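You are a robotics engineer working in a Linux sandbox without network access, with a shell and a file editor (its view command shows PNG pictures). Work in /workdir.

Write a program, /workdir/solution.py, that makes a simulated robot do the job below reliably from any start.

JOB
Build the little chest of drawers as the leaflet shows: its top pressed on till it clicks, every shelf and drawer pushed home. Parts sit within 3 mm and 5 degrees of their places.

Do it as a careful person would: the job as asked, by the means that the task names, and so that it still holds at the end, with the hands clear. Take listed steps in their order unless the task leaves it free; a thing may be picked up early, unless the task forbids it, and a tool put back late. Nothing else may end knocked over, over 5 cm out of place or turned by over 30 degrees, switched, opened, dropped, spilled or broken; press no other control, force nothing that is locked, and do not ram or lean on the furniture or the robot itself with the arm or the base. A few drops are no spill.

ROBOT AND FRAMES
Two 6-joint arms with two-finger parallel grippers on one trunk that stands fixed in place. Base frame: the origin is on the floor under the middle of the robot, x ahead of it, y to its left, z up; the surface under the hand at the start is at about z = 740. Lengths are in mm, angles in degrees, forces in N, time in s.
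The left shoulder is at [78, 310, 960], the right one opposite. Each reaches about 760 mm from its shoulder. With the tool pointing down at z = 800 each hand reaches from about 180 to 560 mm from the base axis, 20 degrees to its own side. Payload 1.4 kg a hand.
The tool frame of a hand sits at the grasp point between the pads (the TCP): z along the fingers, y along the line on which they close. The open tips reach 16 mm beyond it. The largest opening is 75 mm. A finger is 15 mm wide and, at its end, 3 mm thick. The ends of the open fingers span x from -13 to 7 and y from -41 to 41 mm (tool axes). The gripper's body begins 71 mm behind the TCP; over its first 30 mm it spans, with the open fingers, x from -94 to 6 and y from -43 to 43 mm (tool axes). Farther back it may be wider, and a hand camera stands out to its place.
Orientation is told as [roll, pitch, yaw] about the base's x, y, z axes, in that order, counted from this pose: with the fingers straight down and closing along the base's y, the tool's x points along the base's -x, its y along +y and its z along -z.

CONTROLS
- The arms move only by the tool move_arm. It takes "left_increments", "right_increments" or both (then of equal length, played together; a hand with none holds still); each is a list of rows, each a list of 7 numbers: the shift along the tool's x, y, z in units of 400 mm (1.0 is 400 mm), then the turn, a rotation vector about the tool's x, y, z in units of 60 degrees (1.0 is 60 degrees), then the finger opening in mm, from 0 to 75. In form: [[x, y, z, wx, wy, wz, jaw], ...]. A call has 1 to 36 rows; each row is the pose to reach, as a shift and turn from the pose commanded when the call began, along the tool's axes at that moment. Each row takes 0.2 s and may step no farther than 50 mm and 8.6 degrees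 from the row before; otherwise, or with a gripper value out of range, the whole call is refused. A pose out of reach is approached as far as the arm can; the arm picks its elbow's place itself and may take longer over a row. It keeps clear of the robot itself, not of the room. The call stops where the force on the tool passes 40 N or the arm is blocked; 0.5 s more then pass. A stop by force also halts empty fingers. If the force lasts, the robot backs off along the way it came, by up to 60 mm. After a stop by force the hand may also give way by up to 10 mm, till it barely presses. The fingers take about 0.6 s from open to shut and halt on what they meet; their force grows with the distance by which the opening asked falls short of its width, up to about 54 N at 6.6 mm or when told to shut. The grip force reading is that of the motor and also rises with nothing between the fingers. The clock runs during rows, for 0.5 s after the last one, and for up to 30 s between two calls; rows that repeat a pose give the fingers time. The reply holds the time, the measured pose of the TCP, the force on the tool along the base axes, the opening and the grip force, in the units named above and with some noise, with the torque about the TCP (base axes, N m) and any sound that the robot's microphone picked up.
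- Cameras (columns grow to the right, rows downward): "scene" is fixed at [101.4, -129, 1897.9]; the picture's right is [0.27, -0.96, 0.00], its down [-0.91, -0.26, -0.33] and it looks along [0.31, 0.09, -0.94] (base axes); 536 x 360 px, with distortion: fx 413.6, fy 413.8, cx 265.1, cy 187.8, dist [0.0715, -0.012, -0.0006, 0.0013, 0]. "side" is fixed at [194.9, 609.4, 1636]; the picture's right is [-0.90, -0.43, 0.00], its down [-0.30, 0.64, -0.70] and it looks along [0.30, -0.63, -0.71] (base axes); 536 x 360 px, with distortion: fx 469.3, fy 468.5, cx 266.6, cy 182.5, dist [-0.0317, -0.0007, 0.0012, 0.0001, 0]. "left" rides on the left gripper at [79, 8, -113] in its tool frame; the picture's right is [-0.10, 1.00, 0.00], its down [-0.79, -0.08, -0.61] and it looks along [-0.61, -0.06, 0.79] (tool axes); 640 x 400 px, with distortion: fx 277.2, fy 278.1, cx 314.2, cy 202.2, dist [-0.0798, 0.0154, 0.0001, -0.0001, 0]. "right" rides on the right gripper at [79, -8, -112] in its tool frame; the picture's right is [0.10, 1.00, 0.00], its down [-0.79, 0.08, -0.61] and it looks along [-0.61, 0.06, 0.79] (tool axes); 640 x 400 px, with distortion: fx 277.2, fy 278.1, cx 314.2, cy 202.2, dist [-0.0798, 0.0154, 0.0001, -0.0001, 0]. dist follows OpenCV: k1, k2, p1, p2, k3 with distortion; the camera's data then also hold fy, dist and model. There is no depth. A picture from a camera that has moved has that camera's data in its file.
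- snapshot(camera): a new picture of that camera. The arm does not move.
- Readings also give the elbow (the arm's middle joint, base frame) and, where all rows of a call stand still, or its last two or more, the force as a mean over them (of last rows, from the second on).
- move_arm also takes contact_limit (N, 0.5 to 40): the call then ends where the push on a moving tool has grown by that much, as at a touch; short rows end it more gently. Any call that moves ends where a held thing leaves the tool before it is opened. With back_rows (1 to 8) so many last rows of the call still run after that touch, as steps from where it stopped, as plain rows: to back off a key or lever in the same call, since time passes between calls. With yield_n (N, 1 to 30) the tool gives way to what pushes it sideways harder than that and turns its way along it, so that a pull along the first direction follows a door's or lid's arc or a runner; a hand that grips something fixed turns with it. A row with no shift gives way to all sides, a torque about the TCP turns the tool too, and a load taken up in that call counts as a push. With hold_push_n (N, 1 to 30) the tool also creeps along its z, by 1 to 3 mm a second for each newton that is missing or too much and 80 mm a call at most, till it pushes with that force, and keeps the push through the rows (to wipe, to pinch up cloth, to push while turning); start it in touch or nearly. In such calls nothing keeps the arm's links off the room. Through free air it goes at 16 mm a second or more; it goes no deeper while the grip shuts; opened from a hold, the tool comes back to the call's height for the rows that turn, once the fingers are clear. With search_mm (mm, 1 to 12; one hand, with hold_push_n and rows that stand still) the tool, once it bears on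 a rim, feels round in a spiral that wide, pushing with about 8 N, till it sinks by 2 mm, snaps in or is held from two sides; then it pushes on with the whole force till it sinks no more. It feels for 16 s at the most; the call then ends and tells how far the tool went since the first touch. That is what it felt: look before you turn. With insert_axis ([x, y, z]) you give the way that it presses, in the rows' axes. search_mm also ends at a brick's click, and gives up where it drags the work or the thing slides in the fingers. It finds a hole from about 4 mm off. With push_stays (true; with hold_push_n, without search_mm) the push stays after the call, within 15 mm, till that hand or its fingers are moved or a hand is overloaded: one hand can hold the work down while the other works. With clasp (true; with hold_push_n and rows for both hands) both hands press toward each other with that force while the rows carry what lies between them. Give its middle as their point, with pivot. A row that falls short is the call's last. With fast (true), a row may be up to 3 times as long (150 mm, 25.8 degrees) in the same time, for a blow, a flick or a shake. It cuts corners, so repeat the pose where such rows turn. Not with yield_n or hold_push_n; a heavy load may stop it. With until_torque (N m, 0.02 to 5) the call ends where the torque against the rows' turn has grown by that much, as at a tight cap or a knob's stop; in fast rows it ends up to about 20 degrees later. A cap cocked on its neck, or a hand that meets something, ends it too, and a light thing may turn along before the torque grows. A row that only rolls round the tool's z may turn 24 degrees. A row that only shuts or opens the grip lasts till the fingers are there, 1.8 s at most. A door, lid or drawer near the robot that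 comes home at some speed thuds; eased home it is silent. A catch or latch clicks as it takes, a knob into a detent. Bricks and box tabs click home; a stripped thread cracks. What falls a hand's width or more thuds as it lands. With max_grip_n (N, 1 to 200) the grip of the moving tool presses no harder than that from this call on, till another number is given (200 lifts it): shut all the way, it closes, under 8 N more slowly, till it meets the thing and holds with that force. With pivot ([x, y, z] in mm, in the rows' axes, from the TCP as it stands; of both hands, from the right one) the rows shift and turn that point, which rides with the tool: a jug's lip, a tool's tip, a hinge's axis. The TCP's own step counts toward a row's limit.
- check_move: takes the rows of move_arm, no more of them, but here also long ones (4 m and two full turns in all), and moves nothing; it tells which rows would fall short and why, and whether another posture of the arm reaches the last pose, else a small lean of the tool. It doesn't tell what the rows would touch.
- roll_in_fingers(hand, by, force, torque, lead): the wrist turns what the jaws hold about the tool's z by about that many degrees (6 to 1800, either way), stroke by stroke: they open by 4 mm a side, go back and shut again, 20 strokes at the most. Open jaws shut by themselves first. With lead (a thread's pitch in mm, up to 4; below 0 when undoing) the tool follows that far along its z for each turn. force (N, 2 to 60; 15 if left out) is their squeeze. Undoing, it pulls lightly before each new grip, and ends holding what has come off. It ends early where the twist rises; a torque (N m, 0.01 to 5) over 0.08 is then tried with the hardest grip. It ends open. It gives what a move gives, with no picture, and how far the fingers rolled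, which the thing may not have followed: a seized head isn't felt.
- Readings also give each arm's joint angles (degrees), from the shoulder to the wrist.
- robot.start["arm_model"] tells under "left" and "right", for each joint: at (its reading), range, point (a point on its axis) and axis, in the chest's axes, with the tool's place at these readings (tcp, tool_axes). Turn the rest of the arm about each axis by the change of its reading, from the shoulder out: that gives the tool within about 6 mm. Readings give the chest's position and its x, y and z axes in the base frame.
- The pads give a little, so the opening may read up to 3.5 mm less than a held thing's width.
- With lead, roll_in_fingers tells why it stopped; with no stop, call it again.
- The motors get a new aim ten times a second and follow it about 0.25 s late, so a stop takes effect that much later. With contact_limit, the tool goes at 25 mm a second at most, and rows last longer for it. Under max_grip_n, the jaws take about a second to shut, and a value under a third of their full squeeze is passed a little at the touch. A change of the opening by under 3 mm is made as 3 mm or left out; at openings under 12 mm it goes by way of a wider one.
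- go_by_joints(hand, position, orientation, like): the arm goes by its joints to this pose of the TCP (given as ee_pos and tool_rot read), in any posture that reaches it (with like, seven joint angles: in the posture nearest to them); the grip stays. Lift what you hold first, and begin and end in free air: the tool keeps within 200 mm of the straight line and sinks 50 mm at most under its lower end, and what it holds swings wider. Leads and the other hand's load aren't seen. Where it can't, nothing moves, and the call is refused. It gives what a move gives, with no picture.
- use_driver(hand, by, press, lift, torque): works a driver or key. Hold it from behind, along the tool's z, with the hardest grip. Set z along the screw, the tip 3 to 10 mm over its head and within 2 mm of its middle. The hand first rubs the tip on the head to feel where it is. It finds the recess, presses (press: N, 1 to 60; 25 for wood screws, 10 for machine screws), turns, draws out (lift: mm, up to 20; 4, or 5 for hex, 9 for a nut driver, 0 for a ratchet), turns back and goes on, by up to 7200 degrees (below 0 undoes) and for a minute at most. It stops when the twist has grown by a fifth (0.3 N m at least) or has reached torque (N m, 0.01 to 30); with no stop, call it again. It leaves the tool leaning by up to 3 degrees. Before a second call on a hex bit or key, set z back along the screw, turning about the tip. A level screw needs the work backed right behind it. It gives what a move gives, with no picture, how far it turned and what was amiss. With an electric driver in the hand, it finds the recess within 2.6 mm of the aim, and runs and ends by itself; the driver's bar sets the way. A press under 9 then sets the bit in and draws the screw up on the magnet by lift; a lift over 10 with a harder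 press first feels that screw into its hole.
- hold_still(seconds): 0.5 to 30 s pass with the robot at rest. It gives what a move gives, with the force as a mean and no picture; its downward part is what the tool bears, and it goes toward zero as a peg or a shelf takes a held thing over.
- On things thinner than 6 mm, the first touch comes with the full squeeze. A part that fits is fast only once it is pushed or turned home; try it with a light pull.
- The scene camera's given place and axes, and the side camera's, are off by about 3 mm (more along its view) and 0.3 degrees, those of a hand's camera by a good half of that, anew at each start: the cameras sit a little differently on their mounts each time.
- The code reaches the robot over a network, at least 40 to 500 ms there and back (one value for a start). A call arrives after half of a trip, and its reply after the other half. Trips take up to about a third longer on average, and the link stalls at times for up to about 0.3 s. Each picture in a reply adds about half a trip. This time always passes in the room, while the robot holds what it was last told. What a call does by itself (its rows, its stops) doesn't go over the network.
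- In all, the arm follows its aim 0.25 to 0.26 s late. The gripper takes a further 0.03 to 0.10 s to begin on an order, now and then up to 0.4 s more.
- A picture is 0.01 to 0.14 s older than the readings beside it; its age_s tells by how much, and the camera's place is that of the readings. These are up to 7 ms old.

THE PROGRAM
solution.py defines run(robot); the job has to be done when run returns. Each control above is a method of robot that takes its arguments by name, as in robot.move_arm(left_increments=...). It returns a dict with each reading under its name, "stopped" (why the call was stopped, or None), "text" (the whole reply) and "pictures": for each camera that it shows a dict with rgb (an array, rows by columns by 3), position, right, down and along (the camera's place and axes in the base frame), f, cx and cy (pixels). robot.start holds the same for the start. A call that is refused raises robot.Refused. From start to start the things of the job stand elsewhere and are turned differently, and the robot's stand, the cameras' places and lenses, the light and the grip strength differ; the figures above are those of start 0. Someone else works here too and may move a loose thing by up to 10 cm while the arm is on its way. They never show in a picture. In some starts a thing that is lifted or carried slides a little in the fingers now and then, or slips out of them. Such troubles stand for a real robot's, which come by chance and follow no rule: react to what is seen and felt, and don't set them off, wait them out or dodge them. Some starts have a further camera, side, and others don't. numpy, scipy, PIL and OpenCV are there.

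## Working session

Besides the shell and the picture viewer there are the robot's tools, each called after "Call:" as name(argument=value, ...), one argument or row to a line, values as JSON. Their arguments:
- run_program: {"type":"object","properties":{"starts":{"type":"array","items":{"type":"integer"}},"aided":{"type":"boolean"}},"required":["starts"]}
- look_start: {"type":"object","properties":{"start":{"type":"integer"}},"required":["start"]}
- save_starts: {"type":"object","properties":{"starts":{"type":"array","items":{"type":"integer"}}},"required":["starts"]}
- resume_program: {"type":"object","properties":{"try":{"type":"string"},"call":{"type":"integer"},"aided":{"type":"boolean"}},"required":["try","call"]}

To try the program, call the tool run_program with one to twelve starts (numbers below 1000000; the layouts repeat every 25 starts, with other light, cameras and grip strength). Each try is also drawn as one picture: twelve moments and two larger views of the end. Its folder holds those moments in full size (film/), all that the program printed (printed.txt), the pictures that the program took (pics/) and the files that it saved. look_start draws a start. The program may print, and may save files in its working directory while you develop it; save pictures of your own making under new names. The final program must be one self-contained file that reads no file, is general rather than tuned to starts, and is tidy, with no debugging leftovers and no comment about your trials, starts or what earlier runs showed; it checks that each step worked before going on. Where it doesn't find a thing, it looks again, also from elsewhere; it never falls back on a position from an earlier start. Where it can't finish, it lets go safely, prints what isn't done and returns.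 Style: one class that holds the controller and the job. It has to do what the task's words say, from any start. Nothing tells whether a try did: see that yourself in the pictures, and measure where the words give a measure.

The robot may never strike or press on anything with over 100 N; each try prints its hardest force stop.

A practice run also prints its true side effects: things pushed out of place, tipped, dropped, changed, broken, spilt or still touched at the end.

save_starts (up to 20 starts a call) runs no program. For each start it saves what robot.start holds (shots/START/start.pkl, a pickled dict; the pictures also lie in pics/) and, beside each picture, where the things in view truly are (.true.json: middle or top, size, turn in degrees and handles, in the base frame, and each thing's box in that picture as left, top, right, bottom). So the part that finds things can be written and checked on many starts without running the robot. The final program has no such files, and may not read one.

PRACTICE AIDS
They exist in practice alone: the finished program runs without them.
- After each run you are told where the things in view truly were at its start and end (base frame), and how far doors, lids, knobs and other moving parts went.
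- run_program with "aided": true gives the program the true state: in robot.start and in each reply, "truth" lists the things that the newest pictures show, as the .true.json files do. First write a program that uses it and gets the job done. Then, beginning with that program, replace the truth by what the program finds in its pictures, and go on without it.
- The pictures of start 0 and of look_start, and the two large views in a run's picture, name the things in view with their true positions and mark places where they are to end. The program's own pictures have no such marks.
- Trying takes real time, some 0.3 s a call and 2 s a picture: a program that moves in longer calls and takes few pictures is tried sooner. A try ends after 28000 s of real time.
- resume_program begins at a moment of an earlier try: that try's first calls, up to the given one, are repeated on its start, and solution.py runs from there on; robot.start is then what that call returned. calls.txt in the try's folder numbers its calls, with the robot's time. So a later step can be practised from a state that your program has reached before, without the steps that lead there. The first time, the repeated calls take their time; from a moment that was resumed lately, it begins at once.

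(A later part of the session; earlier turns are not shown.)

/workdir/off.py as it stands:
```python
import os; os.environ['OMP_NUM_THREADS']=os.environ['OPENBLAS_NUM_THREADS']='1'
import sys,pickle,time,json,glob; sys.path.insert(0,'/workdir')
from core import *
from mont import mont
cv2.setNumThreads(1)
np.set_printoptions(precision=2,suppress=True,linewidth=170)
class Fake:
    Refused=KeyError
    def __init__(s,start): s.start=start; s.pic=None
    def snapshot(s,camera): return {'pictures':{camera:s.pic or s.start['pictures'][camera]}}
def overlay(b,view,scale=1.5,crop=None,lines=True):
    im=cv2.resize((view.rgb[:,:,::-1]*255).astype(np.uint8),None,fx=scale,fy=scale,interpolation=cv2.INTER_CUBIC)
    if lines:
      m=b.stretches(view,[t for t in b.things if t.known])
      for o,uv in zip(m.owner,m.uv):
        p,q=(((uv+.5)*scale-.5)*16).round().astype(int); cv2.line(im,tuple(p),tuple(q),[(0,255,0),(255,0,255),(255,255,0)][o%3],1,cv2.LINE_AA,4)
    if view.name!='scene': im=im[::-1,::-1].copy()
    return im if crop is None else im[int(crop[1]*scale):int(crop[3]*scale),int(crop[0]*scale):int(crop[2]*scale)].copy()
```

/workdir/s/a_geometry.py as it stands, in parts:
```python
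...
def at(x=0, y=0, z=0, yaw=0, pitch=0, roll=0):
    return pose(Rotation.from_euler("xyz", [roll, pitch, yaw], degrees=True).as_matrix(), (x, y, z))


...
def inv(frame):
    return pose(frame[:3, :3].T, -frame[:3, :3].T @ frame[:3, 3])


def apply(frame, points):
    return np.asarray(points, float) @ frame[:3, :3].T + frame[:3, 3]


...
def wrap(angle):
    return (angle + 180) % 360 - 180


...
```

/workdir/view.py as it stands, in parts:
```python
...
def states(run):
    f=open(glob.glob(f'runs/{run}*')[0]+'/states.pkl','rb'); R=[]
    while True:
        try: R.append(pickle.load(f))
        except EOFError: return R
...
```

View /workdir/tmp/a.png

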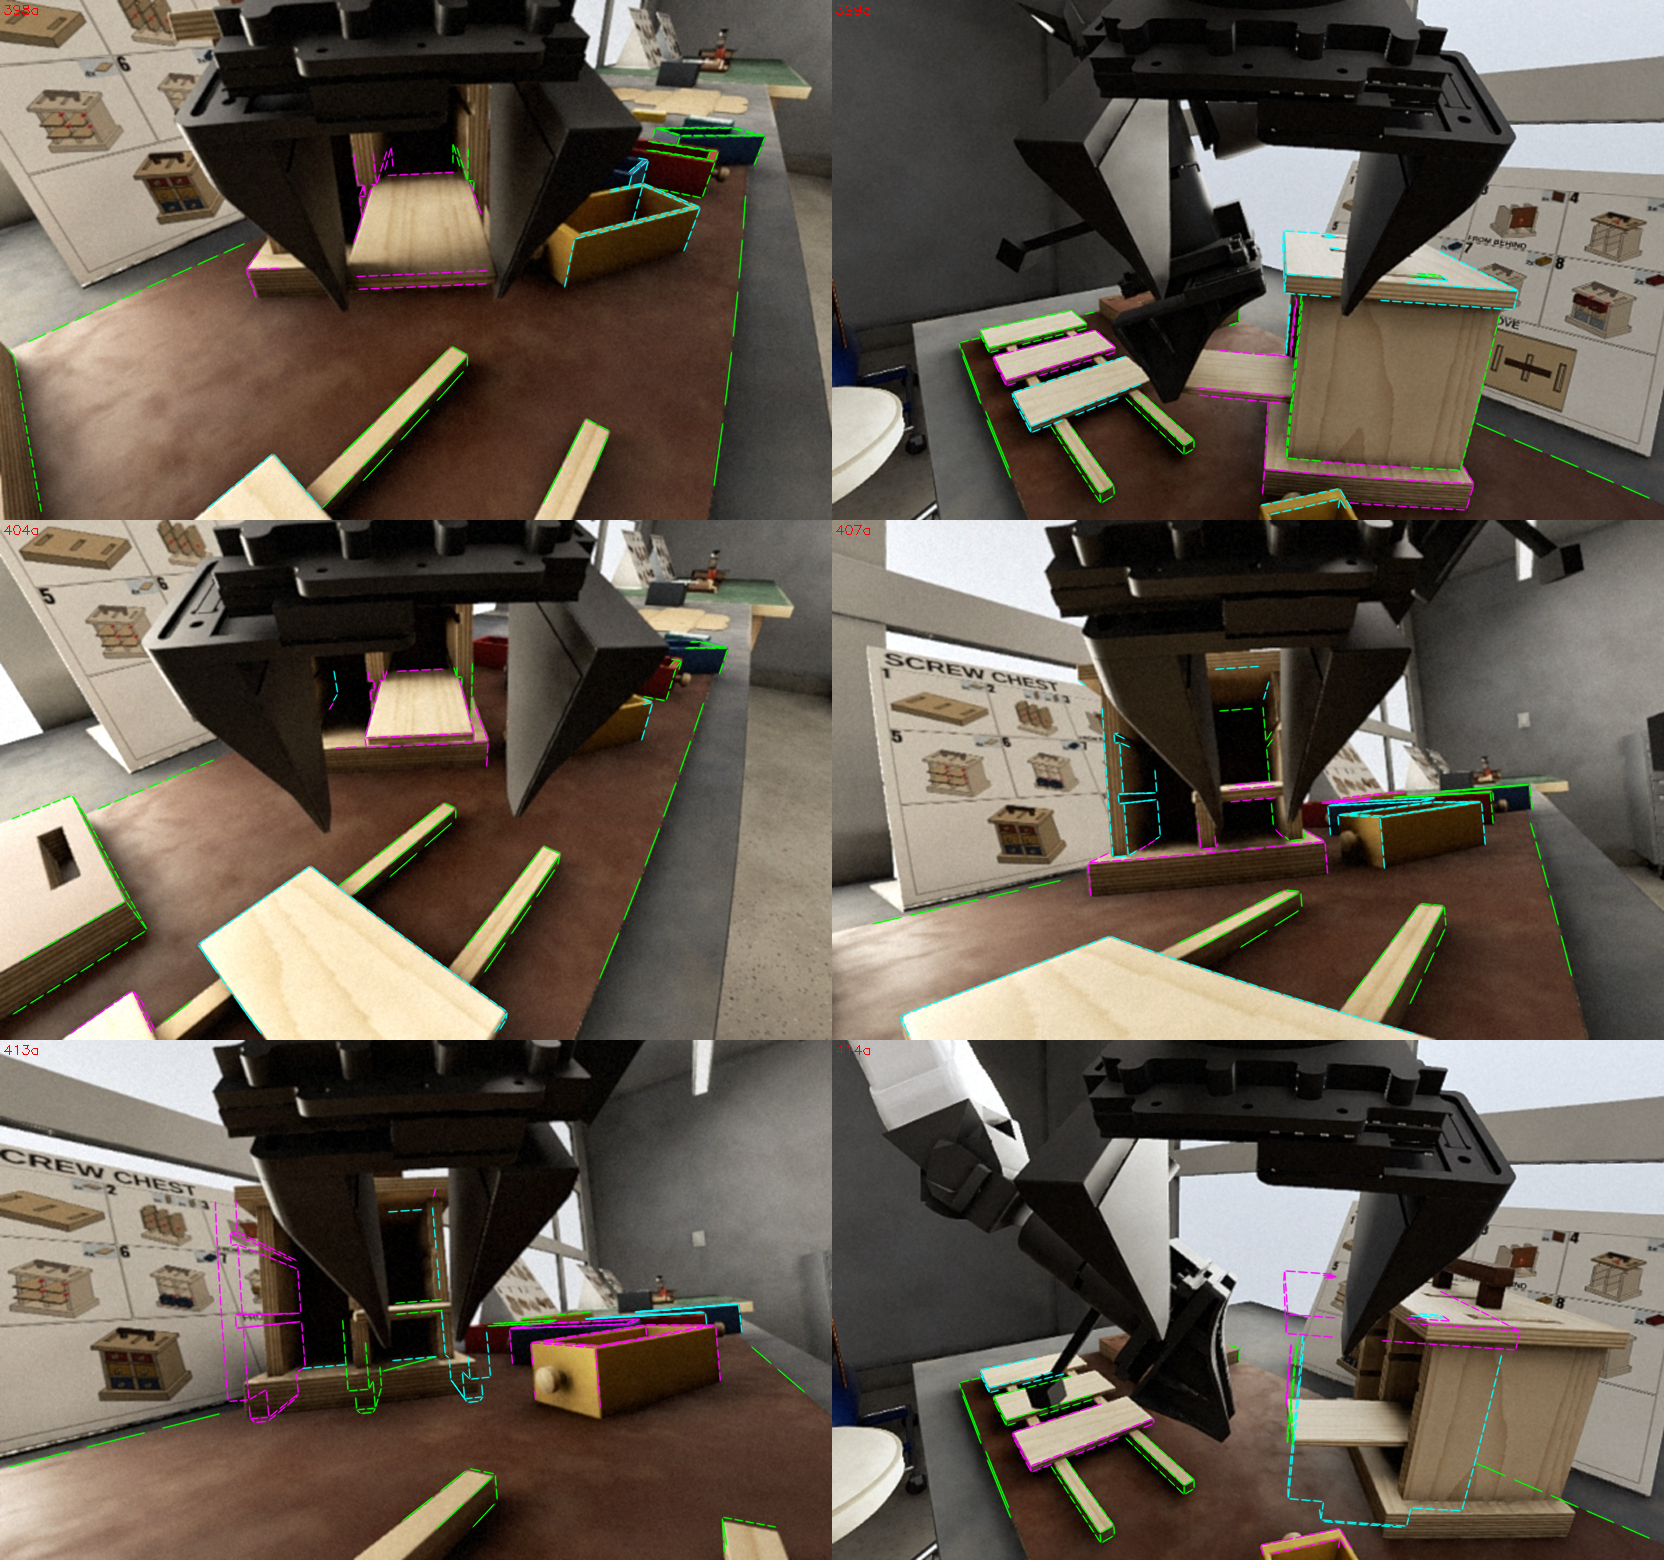

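```bash
cd /workdir && cat > tmp/tru.py <<'E'
# tru.py run from to : true poses in the true chest frame
from view import *
run=sys.argv[1]; R=states(run); P=None; last={}
for s in R:
    if not s['truth']: continue
    T=s['truth']; p=[x for x in T if 'plinth' in x['name']]
    if p: P=p[0]
    if not int(sys.argv[2])<=s['call']<=int(sys.argv[3]) or P is None: continue
    if len(sys.argv)>4: print(T[0]); break
    yaw=wrap(P['yaw']+90); yaw=yaw if abs(wrap(yaw+45))<90 else wrap(yaw+180)
    F=at(*P['centre'][:2],749,yaw); o=[]
    for x in T:
        q=apply(inv(F),x['centre']); 
        if x is P or (p and x is p[0]): q=np.array(P['centre'])
        elif abs(q[1])>90 or not -200<q[0]<90: continue
        key=x['name']; v=np.r_[q,wrap(x['yaw']+90-yaw) if 'plinth' not in key else yaw,x['tilt']]
        if key not in last or np.abs(last[key]-v).max()>.9: o.append('%s %s'%(key.replace('chest ',''),v.round(1))); last[key]=v
    if o: print(s['call'],s['cam'][0],'' if p else '*',' | '.join(o))
E
python tmp/tru.py 018_start2 400 401 1;  python tmp/tru.py 018_start2 360 710; grep TEXT runs/018_start2/log.txt
```

```text
366 l  side [ 5.4 66.4 86.   0.   0. ] | divider [ 0.  0. 86.  0.  0.] | side [  5.2 -65.9  86.    0.    0. ] | back panel [61.5 -0.4 89.   0.   0. ] | shelf [-152.   -77.3   12.    44.     0. ] | top [  0.   0. 177. 179.   0.] | plinth [ 538. -108.  761.  -44.    0.]
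368 l * side [ 5.4 66.4 86.   0.   0. ] | side [  5.2 -65.9  86.    0.    0. ]
370 l * side [ 5.4 66.4 86.   0.   0. ] | side [  5.2 -65.9  86.    0.    0. ]
375 l * side [ 5.4 66.4 86.   0.   0. ] | side [  5.2 -65.9  86.    0.    0. ] | shelf [-151.1  -29.2   62.   -11.     0. ]
377 r * side [ 5.4 66.4 86.   0.   0. ] | side [  5.2 -65.9  86.    0.    0. ] | shelf [-150.4  -28.5   63.   -11.     0. ]
379 l * side [ 5.4 66.4 86.   0.   0. ] | side [  5.2 -65.9  86.    0.    0. ] | shelf [-129.2  -28.9   65.   -10.     0. ]
380 r * side [ 5.4 66.4 86.   0.   0. ] | side [  5.2 -65.9  86.    0.    0. ]
383 l * side [ 5.4 66.4 86.   0.   0. ] | side [  5.2 -65.9  86.    0.    0. ] | shelf [-127.8  -28.9   65.   -10.     0. ]
384 r * side [ 5.4 66.4 86.   0.   0. ] | side [  5.2 -65.9  86.    0.    0. ] | shelf [-127.8  -28.9   65.   -10.     1. ]
387 l * side [ 5.4 66.4 86.   0.   0. ] | side [  5.2 -65.9  86.    0.    0. ] | shelf [-96. -33.  66.  -1.   1.] | top [   0.    0.  177. -180.    0.]
388 r * side [ 5.4 66.4 86.   0.   0. ] | side [  5.2 -65.9  86.    0.    0. ]
391 l * side [ 5.4 66.4 86.   0.   0. ] | side [  5.9 -66.6  86.    0.    0. ] | shelf [-126.4  -28.9   67.   -11.     2. ]
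392 r * side [ 5.4 66.4 86.   0.   0. ] | side [  5.9 -66.6  86.    0.    0. ] | shelf [-126.4  -28.9   68.   -11.     2. ]
394 l * side [ 5.4 66.4 86.   0.   0. ] | side [  5.9 -66.6  86.    0.    0. ] | shelf [-128.5  -29.6   66.   -11.     1. ]
395 r * side [ 5.4 66.4 86.   0.   0. ] | side [  5.9 -66.6  86.    0.    0. ]
398 l * side [ 5.4 66.4 86.   0.   0. ] | side [  5.2 -65.9  86.    0.    0. ] | shelf [-96.7 -32.3  66.   -1.    1. ]
399 r * side [ 5.4 66.4 86.   0.   0. ] | side [  5.2 -65.9  86.    0.    0. ]
404 l * side [ 5.4 66.4 86.   0.   0. ] | side [  5.2 -65.9  86.    0.    0. ] | shelf [-89.7 -32.4  65.   -1.    2. ]
405 r * side [ 5.4 66.4 86.   0.   0. ] | side [  5.2 -65.9  86.    0.    0. ]
407 l * side [ 5.4 66.4 86.   0.   0. ] | side [  5.2 -65.9  86.    0.    0. ]
411 l * side [ 6.1 65.7 86.   1.   0. ] | divider [ 0.7 -0.7 86.   1.   0. ] | side [  7.3 -66.6  86.    1.    0. ] | back panel [63.7  0.3 89.   1.   0. ] | shelf [  3.  -33.3  66.    1.    0. ]
412 r * side [ 6.1 65.7 86.   1.   0. ] | side [  7.3 -66.6  86.    1.    0. ]
416 l * side [ 6.1 65.7 86.   1.   0. ] | side [  7.3 -66.6  86.    1.    0. ]
421 l * side [ 6.8 64.9 86.   1.   0. ] | divider [ 2.8 -1.5 86.   1.   0. ] | side [  9.4 -67.4  86.    1.    0. ] | back panel [65.1  0.3 89.   1.   0. ] | shelf [  4.3 -34.7  66.    1.    0. ] | top [   2.8   -1.5  177.  -179.     0. ]
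422 r * side [ 6.8 64.9 86.   1.   0. ] | side [  9.4 -67.4  86.    1.    0. ]
426 l * side [ 6.8 64.9 86.   1.   0. ] | side [  9.4 -67.4  86.    1.    0. ]
430 l * side [ 8.2 64.9 86.   2.   0. ] | divider [ 4.2 -1.5 86.   2.   0. ] | side [ 12.3 -67.4  86.    2.    0. ] | back panel [66.5  0.3 89.   2.   0. ] | shelf [  6.5 -34.1  66.    2.    0. ] | top [   4.2   -1.5  177.  -179.     0. ]
431 r * side [ 8.2 64.9 86.   2.   0. ] | side [ 12.3 -67.4  86.    2.    0. ]
433 l * side [ 8.2 64.9 86.   2.   0. ] | side [ 12.3 -67.4  86.    2.    0. ]
435 l * side [ 8.2 64.9 86.   2.   0. ] | side [ 12.3 -67.4  86.    2.    0. ]
440 l  side [ 6.3 66.2 86.   0.   0. ] | divider [ 0. -0. 86.  0.  0.] | side [  5.7 -66.2  86.    0.    0. ] | back panel [62.3 -0.4 89.   0.   0. ] | shelf [-146.7   38.8   69.   -10.     0. ] | shelf [  1.1 -32.6  66.    0.    0. ] | top [  0.  -0. 177. 179.   0.] | plinth [ 540. -112.  761.  -42.    0.]
442 r  side [ 6.3 66.2 86.   0.   0. ] | side [  5.7 -66.2  86.    0.    0. ] | shelf [-146.7   38.8   69.   -10.     0. ] | shelf [  1.1 -32.6  66.    0.    0. ]
444 l  side [ 6.3 66.2 86.   0.   0. ] | side [  5.7 -66.2  86.    0.    0. ] | shelf [-127.6   37.1   66.   -10.     1. ] | shelf [  1.1 -32.6  66.    0.    0. ]
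445 r  side [ 6.3 66.2 86.   0.   0. ] | side [  5.7 -66.2  86.    0.    0. ] | shelf [-127.6   37.1   66.   -10.     1. ] | shelf [  1.1 -32.6  66.    0.    0. ]
447 l  side [ 6.3 66.2 86.   0.   0. ] | side [  5.7 -66.2  86.    0.    0. ] | shelf [-126.3   35.6   67.   -10.     1. ] | shelf [  1.1 -32.6  66.    0.    0. ]
448 r  side [ 6.3 66.2 86.   0.   0. ] | side [  5.7 -66.2  86.    0.    0. ] | shelf [-126.3   35.6   67.   -10.     1. ] | shelf [  1.1 -32.6  66.    0.    0. ]
451 l  side [ 6.3 66.2 86.   0.   0. ] | side [  5.7 -66.2  86.    0.    0. ] | shelf [-96.   33.4  66.    0.    1. ] | shelf [  1.1 -32.6  66.    0.    0. ]
452 r  side [ 6.3 66.2 86.   0.   0. ] | side [  5.7 -66.2  86.    0.    0. ] | shelf [-96.   33.4  66.    0.    1. ] | shelf [  1.1 -32.6  66.    0.    0. ]
455 l  side [ 6.3 66.2 86.   0.   0. ] | side [  5.7 -66.2  86.    0.    0. ] | shelf [-129.3   31.6   64.   -10.     1. ] | shelf [  1.1 -32.6  66.    0.    0. ]
456 r  side [ 6.3 66.2 86.   0.   0. ] | side [  5.7 -66.2  86.    0.    0. ] | shelf [-129.3   31.6   64.   -10.     1. ] | shelf [  1.1 -32.6  66.    0.    0. ]
459 l  side [ 6.3 66.2 86.   0.   0. ] | side [  5.7 -66.2  86.    0.    0. ] | shelf [-126.3   35.6   65.   -10.     1. ] | shelf [  1.1 -32.6  66.    0.    0. ]
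460 r  side [ 6.3 66.2 86.   0.   0. ] | side [  5.7 -66.2  86.    0.    0. ] | shelf [-126.3   35.6   65.   -10.     1. ] | shelf [  1.1 -32.6  66.    0.    0. ]
463 l  side [ 6.3 66.2 86.   0.   0. ] | side [  5.7 -66.2  86.    0.    0. ] | shelf [-96.   33.4  66.    0.    1. ] | shelf [  1.1 -32.6  66.    0.    0. ]
464 r  side [ 6.3 66.2 86.   0.   0. ] | side [  5.7 -66.2  86.    0.    0. ] | shelf [-96.   33.4  66.    0.    1. ] | shelf [  1.1 -32.6  66.    0.    0. ]
469 l  side [ 6.3 66.2 86.   0.   0. ] | side [  5.7 -66.2  86.    0.    0. ] | shelf [-90.3  33.1  65.    0.    2. ] | shelf [  0.4 -33.3  66.    0.    0. ]
470 r  side [ 6.3 66.2 86.   0.   0. ] | side [  5.7 -66.2  86.    0.    0. ] | shelf [-90.3  33.1  65.    0.    2. ] | shelf [  0.4 -33.3  66.    0.    0. ]
472 l  side [ 6.3 66.2 86.   0.   0. ] | side [  5.7 -66.2  86.    0.    0. ] | shelf [-90.3  33.1  65.    0.    2. ] | shelf [  0.4 -33.3  66.    0.    0. ]
476 l  side [ 7.  65.5 86.   0.   0. ] | side [  5.7 -66.2  86.    0.    0. ] | shelf [ 1.7 32.5 66.   0.   0. ] | shelf [  1.1 -32.6  66.    0.    0. ]
477 r  side [ 7.  65.5 86.   0.   0. ] | side [  5.7 -66.2  86.    0.    0. ] | shelf [ 1.7 32.5 66.   0.   0. ] | shelf [  1.1 -32.6  66.    0.    0. ]
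479 l * side [ 7.  65.5 86.   0.   0. ] | side [  5.7 -66.2  86.    0.    0. ] | shelf [ 1.7 32.5 66.   0.   0. ] | shelf [  1.1 -32.6  66.    0.    0. ]
481 l * side [ 7.  65.5 86.   0.   0. ] | side [  5.7 -66.2  86.    0.    0. ] | shelf [ 1.7 32.5 66.   0.   0. ] | shelf [  1.1 -32.6  66.    0.    0. ]
486 l * side [ 7.  65.5 86.   0.   0. ] | side [  5.7 -66.2  86.    0.    0. ] | shelf [-146.6  -28.4  113.   -11.     1. ] | shelf [ 1.7 32.5 66.   0.   0. ] | shelf [  1.1 -32.6  66.    0.    0. ]
488 r * side [ 7.  65.5 86.   0.   0. ] | side [  5.7 -66.2  86.    0.    0. ] | shelf [-146.6  -28.4  114.   -11.     1. ] | shelf [ 1.7 32.5 66.   0.   0. ] | shelf [  1.1 -32.6  66.    0.    0. ]
490 l * side [ 7.  65.5 86.   0.   0. ] | side [  5.7 -66.2  86.    0.    0. ] | shelf [-129.1  -31.5  110.   -11.     1. ] | shelf [ 1.7 32.5 66.   0.   0. ] | shelf [  1.1 -32.6  66.    0.    0. ]
491 r * side [ 7.  65.5 86.   0.   0. ] | side [  5.7 -66.2  86.    0.    0. ] | shelf [-129.1  -31.5  110.   -11.     1. ] | shelf [ 1.7 32.5 66.   0.   0. ] | shelf [  1.1 -32.6  66.    0.    0. ]
494 l * side [ 7.  65.5 86.   0.   0. ] | side [  5.7 -66.2  86.    0.    0. ] | shelf [-124.8  -30.3  112.   -11.     1. ] | shelf [ 1.7 32.5 66.   0.   0. ] | shelf [  1.1 -32.6  66.    0.    0. ]
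495 r * side [ 7.  65.5 86.   0.   0. ] | side [  5.7 -66.2  86.    0.    0. ] | shelf [-124.8  -30.3  112.   -11.     1. ] | shelf [ 1.7 32.5 66.   0.   0. ] | shelf [  1.1 -32.6  66.    0.    0. ]
498 l * side [ 7.  65.5 86.   0.   0. ] | side [  5.7 -66.2  86.    0.    0. ] | shelf [-127.6  -30.1  111.   -10.     1. ] | shelf [ 1.7 32.5 66.   0.   0. ] | shelf [  1.1 -32.6  66.    0.    0. ]
499 r * side [ 7.  65.5 86.   0.   0. ] | side [  5.7 -66.2  86.    0.    0. ] | shelf [-127.6  -30.1  111.   -10.     1. ] | shelf [ 1.7 32.5 66.   0.   0. ] | shelf [  1.1 -32.6  66.    0.    0. ]
502 l * side [ 7.  65.5 86.   0.   0. ] | side [  5.7 -66.2  86.    0.    0. ] | shelf [-96.6 -33.2 112.    0.    0. ] | shelf [ 1.7 32.5 66.   0.   0. ] | shelf [  1.8 -33.4  66.    0.    0. ]
503 r * side [ 7.  65.5 86.   0.   0. ] | side [  5.7 -66.2  86.    0.    0. ] | shelf [-96.6 -33.2 112.    0.    0. ] | shelf [ 1.7 32.5 66.   0.   0. ] | shelf [  1.8 -33.4  66.    0.    0. ]
506 l * side [ 7.  65.5 86.   0.   0. ] | side [  5.7 -66.2  86.    0.    0. ] | shelf [-124.   -29.6  111.   -10.     1. ] | shelf [ 1.7 32.5 66.   0.   0. ] | shelf [  1.8 -33.4  66.    0.    0. ]
507 r * side [ 7.  65.5 86.   0.   0. ] | side [  5.7 -66.2  86.    0.    0. ] | shelf [-124.   -29.6  111.   -10.     1. ] | shelf [ 1.7 32.5 66.   0.   0. ] | shelf [  1.8 -33.4  66.    0.    0. ]
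510 l * side [ 7.  65.5 86.   0.   0. ] | side [  5.7 -66.2  86.    0.    0. ] | shelf [-95.9 -32.5 113.    0.    1. ] | shelf [ 1.7 32.5 66.   0.   0. ] | shelf [  1.8 -33.4  66.    0.    0. ]
511 r * side [ 7.  65.5 86.   0.   0. ] | side [  5.7 -66.2  86.    0.    0. ] | shelf [-95.9 -32.5 113.    0.    1. ] | shelf [ 1.7 32.5 66.   0.   0. ] | shelf [  1.8 -33.4  66.    0.    0. ]
516 l * side [ 7.  65.5 86.   0.   0. ] | side [  5.7 -66.2  86.    0.    0. ] | shelf [-69.  -33.9 112.    1.    1. ] | shelf [ 1.7 32.5 66.   0.   0. ] | shelf [  1.8 -33.4  66.    0.    0. ]
517 r * side [ 7.  65.5 86.   0.   0. ] | side [  5.7 -66.2  86.    0.    0. ] | shelf [-69.  -33.9 112.    1.    1. ] | shelf [ 1.7 32.5 66.   0.   0. ] | shelf [  1.8 -33.4  66.    0.    0. ]
519 l * side [ 7.  65.5 86.   0.   0. ] | side [  5.7 -66.2  86.    0.    0. ] | shelf [-69.  -33.9 112.    1.    1. ] | shelf [ 1.7 32.5 66.   0.   0. ] | shelf [  1.8 -33.4  66.    0.    0. ]
524 l * side [ 7.6 64.7 86.   0.   0. ] | divider [ 2.1 -0.8 86.   0.   0. ] | side [  7.8 -67.   86.    0.    0. ] | back panel [64.4  0.2 89.   0.   0. ] | shelf [  2.5 -34.1 112.    0.    0. ] | shelf [ 3.1 32.4 66.   0.   0. ] | shelf [  3.2 -33.4  66.    0.    0. ] | top [   2.1   -0.8  177.  -180.     0. ]
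525 r * side [ 7.6 64.7 86.   0.   0. ] | side [  7.8 -67.   86.    0.    0. ] | shelf [  2.5 -34.1 112.    0.    0. ] | shelf [ 3.1 32.4 66.   0.   0. ] | shelf [  3.2 -33.4  66.    0.    0. ]
527 l * side [ 7.6 64.7 86.   0.   0. ] | side [  7.8 -67.   86.    0.    0. ] | shelf [  2.5 -34.1 112.    0.    0. ] | shelf [ 3.1 32.4 66.   0.   0. ] | shelf [  3.2 -33.4  66.    0.    0. ]
529 l * side [ 7.6 64.7 86.   0.   0. ] | side [  7.8 -67.   86.    0.    0. ] | shelf [  2.5 -34.1 112.    0.    0. ] | shelf [ 3.1 32.4 66.   0.   0. ] | shelf [  3.2 -33.4  66.    0.    0. ]
534 l  side [ 6.7 65.5 86.  -1.   0. ] | divider [ 0.  0. 86. -1.  0.] | side [  4.6 -66.2  86.   -1.    0. ] | back panel [62.4 -0.1 89.  -1.   0. ] | shelf [-149.1   37.4  114.   -11.     0. ] | shelf [ -0.2 -33.3 112.   -1.    0. ] | shelf [ 1.6 33.2 66.  -1.   0. ] | shelf [  0.6 -32.6  66.   -1.    0. ] | top [  0.   0. 177. 179.   0.] | plinth [ 541. -114.  761.  -41.    0.]
536 r  side [ 6.7 65.5 86.  -1.   0. ] | side [  4.6 -66.2  86.   -1.    0. ] | shelf [-149.1   37.4  115.   -11.     0. ] | shelf [ -0.2 -33.3 112.   -1.    0. ] | shelf [ 1.6 33.2 66.  -1.   0. ] | shelf [  0.6 -32.6  66.   -1.    0. ]
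538 l  side [ 6.7 65.5 86.  -1.   0. ] | side [  4.6 -66.2  86.   -1.    0. ] | shelf [-128.    34.5  112.   -11.     1. ] | shelf [ -0.2 -33.3 112.   -1.    0. ] | shelf [ 1.6 33.2 66.  -1.   0. ] | shelf [  0.6 -32.6  66.   -1.    0. ]
539 r  side [ 6.7 65.5 86.  -1.   0. ] | side [  4.6 -66.2  86.   -1.    0. ] | shelf [-128.    34.5  112.   -11.     1. ] | shelf [ -0.2 -33.3 112.   -1.    0. ] | shelf [ 1.6 33.2 66.  -1.   0. ] | shelf [  0.6 -32.6  66.   -1.    0. ]
542 l  side [ 6.7 65.5 86.  -1.   0. ] | side [  4.6 -66.2  86.   -1.    0. ] | shelf [-127.2   36.5  112.   -11.     1. ] | shelf [ -0.2 -33.3 112.   -1.    0. ] | shelf [ 1.6 33.2 66.  -1.   0. ] | shelf [  0.6 -32.6  66.   -1.    0. ]
543 r  side [ 6.7 65.5 86.  -1.   0. ] | side [  4.6 -66.2  86.   -1.    0. ] | shelf [-127.2   36.5  112.   -11.     1. ] | shelf [ -0.2 -33.3 112.   -1.    0. ] | shelf [ 1.6 33.2 66.  -1.   0. ] | shelf [  0.6 -32.6  66.   -1.    0. ]
545 l  side [ 6.7 65.5 86.  -1.   0. ] | side [  4.6 -66.2  86.   -1.    0. ] | shelf [-126.4   37.2  111.   -11.     1. ] | shelf [ -0.2 -33.3 112.   -1.    0. ] | shelf [ 1.6 33.2 66.  -1.   0. ] | shelf [  0.6 -32.6  66.   -1.    0. ]
546 r  side [ 6.7 65.5 86.  -1.   0. ] | side [  4.6 -66.2  86.   -1.    0. ] | shelf [-126.4   37.2  111.   -11.     1. ] | shelf [ -0.2 -33.3 112.   -1.    0. ] | shelf [ 1.6 33.2 66.  -1.   0. ] | shelf [  0.6 -32.6  66.   -1.    0. ]
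549 l  side [ 7.5 66.1 86.  -1.   0. ] | side [  5.3 -65.6  86.   -1.    0. ] | shelf [-114.7   32.8  103.    -2.     4. ] | shelf [ -0.2 -33.3 112.   -1.    0. ] | shelf [ 2.3 32.4 66.  -1.   0. ] | shelf [  1.2 -33.4  66.   -1.    0. ]
550 r  side [ 7.5 66.1 86.  -1.   0. ] | side [  5.3 -65.6  86.   -1.    0. ] | shelf [-114.7   32.8  103.    -2.     4. ] | shelf [ -0.2 -33.3 112.   -1.    0. ] | shelf [ 2.3 32.4 66.  -1.   0. ] | shelf [  1.2 -33.4  66.   -1.    0. ]
553 l  side [ 7.5 66.1 86.  -1.   0. ] | side [  5.3 -65.6  86.   -1.    0. ] | shelf [-125.1   35.7  109.   -12.     1. ] | shelf [ -0.2 -33.3 112.   -1.    0. ] | shelf [ 2.3 32.4 66.  -1.   0. ] | shelf [  1.2 -33.4  66.   -1.    0. ]
554 r  side [ 7.5 66.1 86.  -1.   0. ] | side [  5.3 -65.6  86.   -1.    0. ] | shelf [-125.8   36.4  109.   -12.     1. ] | shelf [ -0.2 -33.3 112.   -1.    0. ] | shelf [ 2.3 32.4 66.  -1.   0. ] | shelf [  1.2 -33.4  66.   -1.    0. ]
557 l  side [ 7.5 66.1 86.  -1.   0. ] | side [  5.3 -65.6  86.   -1.    0. ] | shelf [-127.6   40.1  110.   -11.     1. ] | shelf [ -0.2 -33.3 112.   -1.    0. ] | shelf [ 2.3 32.4 66.  -1.   0. ] | shelf [  1.2 -33.4  66.   -1.    0. ]
558 r  side [ 7.5 66.1 86.  -1.   0. ] | side [  5.3 -65.6  86.   -1.    0. ] | shelf [-127.6   40.1  110.   -11.     1. ] | shelf [ -0.2 -33.3 112.   -1.    0. ] | shelf [ 2.3 32.4 66.  -1.   0. ] | shelf [  1.2 -33.4  66.   -1.    0. ]
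561 l  side [ 7.5 66.1 86.  -1.   0. ] | side [  5.3 -65.6  86.   -1.    0. ] | shelf [-126.3   38.6  110.   -12.     1. ] | shelf [ -0.2 -33.3 112.   -1.    0. ] | shelf [ 2.3 32.4 66.  -1.   0. ] | shelf [  1.2 -33.4  66.   -1.    0. ]
562 r  side [ 7.5 66.1 86.  -1.   0. ] | side [  5.3 -65.6  86.   -1.    0. ] | shelf [-126.3   38.6  110.   -12.     1. ] | shelf [ -0.2 -33.3 112.   -1.    0. ] | shelf [ 2.3 32.4 66.  -1.   0. ] | shelf [  1.2 -33.4  66.   -1.    0. ]
< truncated lines 89-99 >
...shelf [ -0.4 -34.  112.    0.    0. ] | shelf [ 1.  33.2 66.   0.   0. ] | shelf [  1. -34.  66.   0.   0.] | blue screw drawer [-185.5  -54.    28.     7.     0. ]
599 l * side [ 5.6 65.6 86.   0.   0. ] | side [  5.7 -66.2  86.    0.    0. ] | shelf [ -0.5  31.9 112.    0.    0. ] | shelf [ -0.4 -34.  112.    0.    0. ] | shelf [ 1.  33.2 66.   0.   0. ] | shelf [  1. -34.  66.   0.   0.]
601 l * side [ 5.6 65.6 86.   0.   0. ] | side [  5.7 -66.2  86.    0.    0. ] | shelf [ -0.5  31.9 112.    0.    0. ] | shelf [ -0.4 -34.  112.    0.    0. ] | shelf [ 1.  33.2 66.   0.   0. ] | shelf [  1. -34.  66.   0.   0.]
606 l * side [ 5.6 65.6 86.   0.   0. ] | side [  5.7 -66.2  86.    0.    0. ] | shelf [ -0.5  31.9 112.    0.    0. ] | shelf [ -0.4 -34.  112.    0.    0. ] | shelf [ 1.  33.2 66.   0.   0. ] | shelf [  1. -34.  66.   0.   0.] | blue screw drawer [-167.2  -28.1   52.    -8.     2. ]
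608 r * side [ 5.6 65.6 86.   0.   0. ] | side [  5.7 -66.2  86.    0.    0. ] | shelf [ -0.5  31.9 112.    0.    0. ] | shelf [ -0.4 -34.  112.    0.    0. ] | shelf [ 1.  33.2 66.   0.   0. ] | shelf [  1. -34.  66.   0.   0.] | blue screw drawer [-166.4  -27.4   53.    -8.     2. ]
610 l * side [ 5.6 65.6 86.   0.   0. ] | side [  5.7 -66.2  86.    0.    0. ] | shelf [ -0.5  31.9 112.    0.    0. ] | shelf [ -0.4 -34.  112.    0.    0. ] | shelf [ 1.  33.2 66.   0.   0. ] | shelf [  1. -34.  66.   0.   0.] | blue screw drawer [-146.6  -27.    50.    -7.     0. ]
611 r * side [ 5.6 65.6 86.   0.   0. ] | side [  5.7 -66.2  86.    0.    0. ] | shelf [ -0.5  31.9 112.    0.    0. ] | shelf [ -0.4 -34.  112.    0.    0. ] | shelf [ 1.  33.2 66.   0.   0. ] | shelf [  1. -34.  66.   0.   0.]
614 l * side [ 5.6 65.6 86.   0.   0. ] | side [  5.7 -66.2  86.    0.    0. ] | shelf [ -0.5  31.9 112.    0.    0. ] | shelf [ -0.4 -34.  112.    0.    0. ] | shelf [ 1.  33.2 66.   0.   0. ] | shelf [  1. -34.  66.   0.   0.] | blue screw drawer [-148.1  -29.8   48.    -8.     1. ]
615 r * side [ 5.6 65.6 86.   0.   0. ] | side [  5.7 -66.2  86.    0.    0. ] | shelf [ -0.5  31.9 112.    0.    0. ] | shelf [ -0.4 -34.  112.    0.    0. ] | shelf [ 1.  33.2 66.   0.   0. ] | shelf [  1. -34.  66.   0.   0.]
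618 l * side [ 5.6 65.6 86.   0.   0. ] | side [  5.7 -66.2  86.    0.    0. ] | shelf [ -0.5  31.9 112.    0.    0. ] | shelf [ -0.4 -34.  112.    0.    0. ] | shelf [ 1.7 32.5 66.   0.   0. ] | shelf [  1.1 -32.6  67.    0.    0. ] | blue screw drawer [-98.8 -33.8  43.    0.    1. ]
619 r * side [ 5.6 65.6 86.   0.   0. ] | side [  5.7 -66.2  86.    0.    0. ] | shelf [ -0.5  31.9 112.    0.    0. ] | shelf [ -0.4 -34.  112.    0.    0. ] | shelf [ 1.7 32.5 66.   0.   0. ] | shelf [  1.1 -32.6  67.    0.    0. ]
622 l * side [ 5.6 65.6 86.   0.   0. ] | side [  5.7 -66.2  86.    0.    0. ] | shelf [ -0.5  31.9 112.    0.    0. ] | shelf [ -0.4 -34.  112.    0.    0. ] | shelf [ 1.7 32.5 66.   0.   0. ] | shelf [  0.4 -33.3  66.    0.    0. ] | blue screw drawer [-146.1  -30.6   49.    -8.     0. ]
623 r * side [ 5.6 65.6 86.   0.   0. ] | side [  5.7 -66.2  86.    0.    0. ] | shelf [ -0.5  31.9 112.    0.    0. ] | shelf [ -0.4 -34.  112.    0.    0. ] | shelf [ 1.7 32.5 66.   0.   0. ] | shelf [  0.4 -33.3  66.    0.    0. ]
625 l * side [ 5.6 65.6 86.   0.   0. ] | side [  5.7 -66.2  86.    0.    0. ] | shelf [ -0.5  31.9 112.    0.    0. ] | shelf [ -0.4 -34.  112.    0.    0. ] | shelf [ 1.7 32.5 66.   0.   0. ] | shelf [  0.4 -33.3  66.    0.    0. ] | blue screw drawer [-147.4  -29.1   49.    -8.     1. ]
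626 r * side [ 5.6 65.6 86.   0.   0. ] | side [  5.7 -66.2  86.    0.    0. ] | shelf [ -0.5  31.9 112.    0.    0. ] | shelf [ -0.4 -34.  112.    0.    0. ] | shelf [ 1.7 32.5 66.   0.   0. ] | shelf [  0.4 -33.3  66.    0.    0. ]
629 l * side [ 5.6 65.6 86.   0.   0. ] | side [  6.4 -66.9  86.    0.    0. ] | shelf [ -0.5  31.9 112.    0.    0. ] | shelf [ -0.4 -34.  112.    0.    0. ] | shelf [ 1.7 32.5 66.   0.   0. ] | shelf [  1.8 -33.4  67.    0.    0. ] | blue screw drawer [-100.9  -33.    44.     0.     1. ]
630 r * side [ 5.6 65.6 86.   0.   0. ] | side [  6.4 -66.9  86.    0.    0. ] | shelf [ -0.5  31.9 112.    0.    0. ] | shelf [ -0.4 -34.  112.    0.    0. ] | shelf [ 1.7 32.5 66.   0.   0. ] | shelf [  1.8 -33.4  66.    0.    0. ] | blue screw drawer [-100.9  -33.    43.     0.     1. ]
635 l * side [ 5.6 65.6 86.   0.   0. ] | side [  6.4 -66.9  86.    0.    0. ] | shelf [ -0.5  31.9 112.    0.    0. ] | shelf [ -0.4 -34.  112.    0.    0. ] | shelf [ 1.7 32.5 66.   0.   0. ] | shelf [  1. -34.  66.   0.   0.] | blue screw drawer [-60.6 -34.4  43.    0.    0. ]
636 r * side [ 5.6 65.6 86.   0.   0. ] | side [  6.4 -66.9  86.    0.    0. ] | shelf [ -0.5  31.9 112.    0.    0. ] | shelf [ -0.4 -34.  112.    0.    0. ] | shelf [ 1.7 32.5 66.   0.   0. ] | shelf [  1. -34.  66.   0.   0.]
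638 l * side [ 5.6 65.6 86.   0.   0. ] | side [  6.4 -66.9  86.    0.    0. ] | shelf [ -0.5  31.9 112.    0.    0. ] | shelf [ -0.4 -34.  112.    0.    0. ] | shelf [ 1.7 32.5 66.   0.   0. ] | shelf [  1. -34.  66.   0.   0.]
642 l * side [ 6.9 64.1 86.   1.   0. ] | divider [ 2.8 -1.6 86.   1.   0. ] | side [  9.2 -67.   86.    1.    0. ] | back panel [64.4  0.2 89.   1.   0. ] | shelf [  1.   31.8 112.    1.    0. ] | shelf [  2.5 -34.1 112.    1.    0. ] | shelf [ 2.4 31.7 66.   1.   0. ] | shelf [  3.1 -34.9  66.    1.    0. ] | blue screw drawer [ -6.1 -35.1  43.    1.    0. ] | top [   2.1   -0.8  177.  -179.     0. ]
643 r * side [ 6.9 64.1 86.   1.   0. ] | side [  9.2 -67.   86.    1.    0. ] | shelf [  1.   31.8 112.    1.    0. ] | shelf [  2.5 -34.1 112.    1.    0. ] | shelf [ 2.4 31.7 66.   1.   0. ] | shelf [  3.1 -34.9  66.    1.    0. ]
645 r * side [ 6.9 64.1 86.   1.   0. ] | side [  9.2 -67.   86.    1.    0. ] | shelf [  1.   31.8 112.    1.    0. ] | shelf [  2.5 -34.1 112.    1.    0. ] | shelf [ 2.4 31.7 66.   1.   0. ] | shelf [  3.1 -34.9  66.    1.    0. ]
647 r * side [ 6.9 64.1 86.   1.   0. ] | side [  9.2 -67.   86.    1.    0. ] | shelf [  1.   31.8 112.    1.    0. ] | shelf [  2.5 -34.1 112.    1.    0. ] | shelf [ 2.4 31.7 66.   1.   0. ] | shelf [  3.1 -34.9  66.    1.    0. ]
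655 r * side [ 6.9 64.1 86.   1.   0. ] | side [  9.2 -67.   86.    1.    0. ] | shelf [  1.   31.8 112.    1.    0. ] | shelf [  2.5 -34.1 112.    1.    0. ] | shelf [ 2.4 31.7 66.   1.   0. ] | shelf [  3.1 -34.9  66.    1.    0. ] | blue screw drawer [-186.1  -51.8   53.     7.     2. ] | blue screw drawer [ -6.1 -35.1  43.    1.    0. ]
661 r * side [ 6.9 64.1 86.   1.   0. ] | side [  9.2 -67.   86.    1.    0. ] | shelf [  1.   31.8 112.    1.    0. ] | shelf [  2.5 -34.1 112.    1.    0. ] | shelf [ 2.4 31.7 66.   1.   0. ] | shelf [  3.1 -34.9  66.    1.    0. ] | blue screw drawer [-185.5  -54.    28.     7.     0. ] | blue screw drawer [ -6.1 -35.1  43.    1.    0. ]
664 l * side [ 6.9 64.1 86.   1.   0. ] | side [  9.2 -67.   86.    1.    0. ] | shelf [  1.   31.8 112.    1.    0. ] | shelf [  2.5 -34.1 112.    1.    0. ] | shelf [ 2.4 31.7 66.   1.   0. ] | shelf [  3.1 -34.9  66.    1.    0. ] | blue screw drawer [-185.5  -54.    28.     7.     0. ] | blue screw drawer [ -6.1 -35.1  43.    1.    0. ]
666 l * side [ 6.9 64.1 86.   1.   0. ] | side [  9.2 -67.   86.    1.    0. ] | shelf [  1.   31.8 112.    1.    0. ] | shelf [  2.5 -34.1 112.    1.    0. ] | shelf [ 2.4 31.7 66.   1.   0. ] | shelf [  3.1 -34.9  66.    1.    0. ] | blue screw drawer [-185.5  -54.    28.     7.     0. ] | blue screw drawer [ -6.1 -35.1  43.    1.    0. ]
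671 l * side [ 6.9 64.1 86.   1.   0. ] | side [  9.2 -67.   86.    1.    0. ] | shelf [  1.   31.8 112.    1.    0. ] | shelf [  2.5 -34.1 112.    1.    0. ] | shelf [ 2.4 31.7 66.   1.   0. ] | shelf [  3.1 -34.9  66.    1.    0. ] | blue screw drawer [-166.7   35.6   51.    -7.     1. ] | blue screw drawer [ -6.1 -35.1  43.    1.    0. ]
673 r * side [ 6.9 64.1 86.   1.   0. ] | side [  9.2 -67.   86.    1.    0. ] | shelf [  1.   31.8 112.    1.    0. ] | shelf [  2.5 -34.1 112.    1.    0. ] | shelf [ 2.4 31.7 66.   1.   0. ] | shelf [  3.1 -34.9  66.    1.    0. ] | blue screw drawer [-165.9   36.3   52.    -7.     1. ] | blue screw drawer [ -6.1 -35.1  43.    1.    0. ]
675 l  side [ 5.9 64.8 86.   0.   0. ] | divider [ 0.7 -0.8 86.   0.   0. ] | side [  6.  -66.3  86.    0.    0. ] | back panel [62.4 -0.1 89.   0.   0. ] | shelf [ -0.6  32.6 112.    0.    0. ] | shelf [ -0.2 -33.3 112.    0.    0. ] | shelf [ 0.9 32.5 66.   0.   0. ] | shelf [  0.5 -34.1  66.    0.    0. ] | blue screw drawer [-148.1   40.8   48.    -8.     1. ] | blue screw drawer [ -8.8 -34.1  43.    0.    0. ] | top [   0.    0.  177. -180.    0.] | plinth [ 543. -116.  761.  -41.    0.]
676 r  side [ 5.9 64.8 86.   0.   0. ] | side [  6.  -66.3  86.    0.    0. ] | shelf [ -0.6  32.6 112.    0.    0. ] | shelf [ -0.2 -33.3 112.    0.    0. ] | shelf [ 0.9 32.5 66.   0.   0. ] | shelf [  0.5 -34.1  66.    0.    0. ] | blue screw drawer [-148.1   40.8   48.    -8.     1. ] | blue screw drawer [ -8.8 -34.1  43.    0.    0. ]
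678 l  side [ 5.9 64.8 86.   0.   0. ] | side [  6.  -66.3  86.    0.    0. ] | shelf [ -0.6  32.6 112.    0.    0. ] | shelf [ -0.2 -33.3 112.    0.    0. ] | shelf [ 0.9 32.5 66.   0.   0. ] | shelf [  0.5 -34.1  66.    0.    0. ] | blue screw drawer [-147.7   37.3   48.    -8.     1. ] | blue screw drawer [ -8.8 -34.1  43.    0.    0. ]
679 r  side [ 5.9 64.8 86.   0.   0. ] | side [  6.  -66.3  86.    0.    0. ] | shelf [ -0.6  32.6 112.    0.    0. ] | shelf [ -0.2 -33.3 112.    0.    0. ] | shelf [ 0.9 32.5 66.   0.   0. ] | shelf [  0.5 -34.1  66.    0.    0. ] | blue screw drawer [-147.7   37.3   48.    -8.     1. ] | blue screw drawer [ -8.8 -34.1  43.    0.    0. ]
682 l  side [ 5.9 64.8 86.   0.   0. ] | side [  6.  -66.3  86.    0.    0. ] | shelf [ -0.6  32.6 112.    0.    0. ] | shelf [ -0.2 -33.3 112.    0.    0. ] | shelf [ 0.9 32.5 66.   0.   0. ] | shelf [  0.5 -34.1  66.    0.    0. ] | blue screw drawer [-100.6   31.8   43.     0.     2. ] | blue screw drawer [ -8.8 -34.1  43.    0.    0. ]
683 r  side [ 5.9 64.8 86.   0.   0. ] | side [  6.  -66.3  86.    0.    0. ] | shelf [ -0.6  32.6 112.    0.    0. ] | shelf [ -0.2 -33.3 112.    0.    0. ] | shelf [ 0.9 32.5 66.   0.   0. ] | shelf [  0.5 -34.1  66.    0.    0. ] | blue screw drawer [-100.6   31.8   43.     0.     2. ] | blue screw drawer [ -8.8 -34.1  43.    0.    0. ]
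686 l * side [ 5.9 64.8 86.   0.   0. ] | side [  6.  -66.3  86.    0.    0. ] | shelf [ -0.6  32.6 112.    0.    0. ] | shelf [ -0.2 -33.3 112.    0.    0. ] | shelf [ 0.9 32.5 66.   0.   0. ] | shelf [  0.5 -34.1  66.    0.    0. ] | blue screw drawer [-148.5   35.2   49.    -8.     1. ] | blue screw drawer [ -8.8 -34.1  43.    0.    0. ]
687 r * side [ 5.9 64.8 86.   0.   0. ] | side [  6.  -66.3  86.    0.    0. ] | shelf [ -0.6  32.6 112.    0.    0. ] | shelf [ -0.2 -33.3 112.    0.    0. ] | shelf [ 0.9 32.5 66.   0.   0. ] | shelf [  0.5 -34.1  66.    0.    0. ] | blue screw drawer [-148.5   35.2   49.    -8.     1. ] | blue screw drawer [ -8.8 -34.1  43.    0.    0. ]
690 l  side [ 5.9 64.8 86.   0.   0. ] | side [  6.  -66.3  86.    0.    0. ] | shelf [ -0.6  32.6 112.    0.    0. ] | shelf [ -0.2 -33.3 112.    0.    0. ] | shelf [ 0.9 32.5 66.   0.   0. ] | shelf [  0.5 -34.1  66.    0.    0. ] | blue screw drawer [-147.    36.5   49.    -8.     1. ] | blue screw drawer [ -8.8 -34.1  43.    0.    0. ]
691 r  side [ 5.9 64.8 86.   0.   0. ] | side [  6.  -66.3  86.    0.    0. ] | shelf [ -0.6  32.6 112.    0.    0. ] | shelf [ -0.2 -33.3 112.    0.    0. ] | shelf [ 0.9 32.5 66.   0.   0. ] | shelf [  0.5 -34.1  66.    0.    0. ] | blue screw drawer [-147.    36.5   49.    -8.     1. ] | blue screw drawer [ -8.8 -34.1  43.    0.    0. ]
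694 l  side [ 5.9 64.8 86.   0.   0. ] | side [  6.  -66.3  86.    0.    0. ] | shelf [ -0.6  32.6 112.    0.    0. ] | shelf [ -0.2 -33.3 112.    0.    0. ] | shelf [ 0.9 32.5 66.   0.   0. ] | shelf [  0.5 -34.1  66.    0.    0. ] | blue screw drawer [-101.2   32.6   43.     0.     2. ] | blue screw drawer [ -8.8 -34.1  43.    0.    0. ]
695 r  side [ 5.9 64.8 86.   0.   0. ] | side [  6.  -66.3  86.    0.    0. ] | shelf [ -0.6  32.6 112.    0.    0. ] | shelf [ -0.2 -33.3 112.    0.    0. ] | shelf [ 0.9 32.5 66.   0.   0. ] | shelf [  0.5 -34.1  66.    0.    0. ] | blue screw drawer [-101.2   32.6   43.     0.     2. ] | blue screw drawer [ -8.8 -34.1  43.    0.    0. ]
700 l * side [ 5.9 64.8 86.   0.   0. ] | side [  6.  -66.3  86.    0.    0. ] | shelf [ -0.6  32.6 112.    0.    0. ] | shelf [ -0.2 -33.3 112.    0.    0. ] | shelf [ 1.5 31.8 66.   0.   0. ] | shelf [  0.5 -34.1  66.    0.    0. ] | blue screw drawer [-64.3  32.9  43.    0.    0. ] | blue screw drawer [ -8.8 -34.1  43.    0.    0. ]
701 r * side [ 5.9 64.8 86.   0.   0. ] | side [  6.  -66.3  86.    0.    0. ] | shelf [ -0.6  32.6 112.    0.    0. ] | shelf [ -0.2 -33.3 112.    0.    0. ] | shelf [ 1.5 31.8 66.   0.   0. ] | shelf [  0.5 -34.1  66.    0.    0. ] | blue screw drawer [-64.3  32.9  43.    0.    0. ] | blue screw drawer [ -8.8 -34.1  43.    0.    0. ]
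703 l  side [ 5.9 64.8 86.   0.   0. ] | side [  6.  -66.3  86.    0.    0. ] | shelf [ -0.6  32.6 112.    0.    0. ] | shelf [ -0.2 -33.3 112.    0.    0. ] | shelf [ 1.5 31.8 66.   0.   0. ] | shelf [  0.5 -34.1  66.    0.    0. ] | blue screw drawer [-64.3  32.9  43.    0.    0. ] | blue screw drawer [ -8.8 -34.1  43.    0.    0. ]
707 l  side [ 6.7 65.5 86.   0.   0. ] | side [  6.  -66.3  86.    0.    0. ] | shelf [ -0.6  32.6 112.    0.    0. ] | shelf [ -0.2 -33.3 112.    0.    0. ] | shelf [ 1.5 31.8 66.   0.   0. ] | shelf [  1.2 -33.4  66.    0.    0. ] | blue screw drawer [-5.4 33.7 43.   0.   0. ] | blue screw drawer [ -8.8 -34.1  43.    0.    0. ] | top [  0.   0. 177. 179.   0.]
708 r  side [ 6.7 65.5 86.   0.   0. ] | side [  6.  -66.3  86.    0.    0. ] | shelf [ -0.6  32.6 112.    0.    0. ] | shelf [ -0.2 -33.3 112.    0.    0. ] | shelf [ 1.5 31.8 66.   0.   0. ] | shelf [  1.2 -33.4  66.    0.    0. ] | blue screw drawer [-5.4 33.7 43.   0.   0. ] | blue screw drawer [ -8.8 -34.1  43.    0.    0. ]
710 r  side [ 6.7 65.5 86.   0.   0. ] | side [  6.  -66.3  86.    0.    0. ] | shelf [ -0.6  32.6 112.    0.    0. ] | shelf [ -0.2 -33.3 112.    0.    0. ] | shelf [ 1.5 31.8 66.   0.   0. ] | shelf [  1.2 -33.4  66.    0.    0. ] | blue screw drawer [-5.4 33.7 43.   0.   0. ] | blue screw drawer [ -8.8 -34.1  43.    0.    0. ]
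[361] TEXT ['heard: snap']
[723] TEXT ['stopped in row 16 (right hand): the held thing left the tool; the commanded pose is now the measured one']
[728] TEXT ['the right forearm leant on something, up to 6 N']
```

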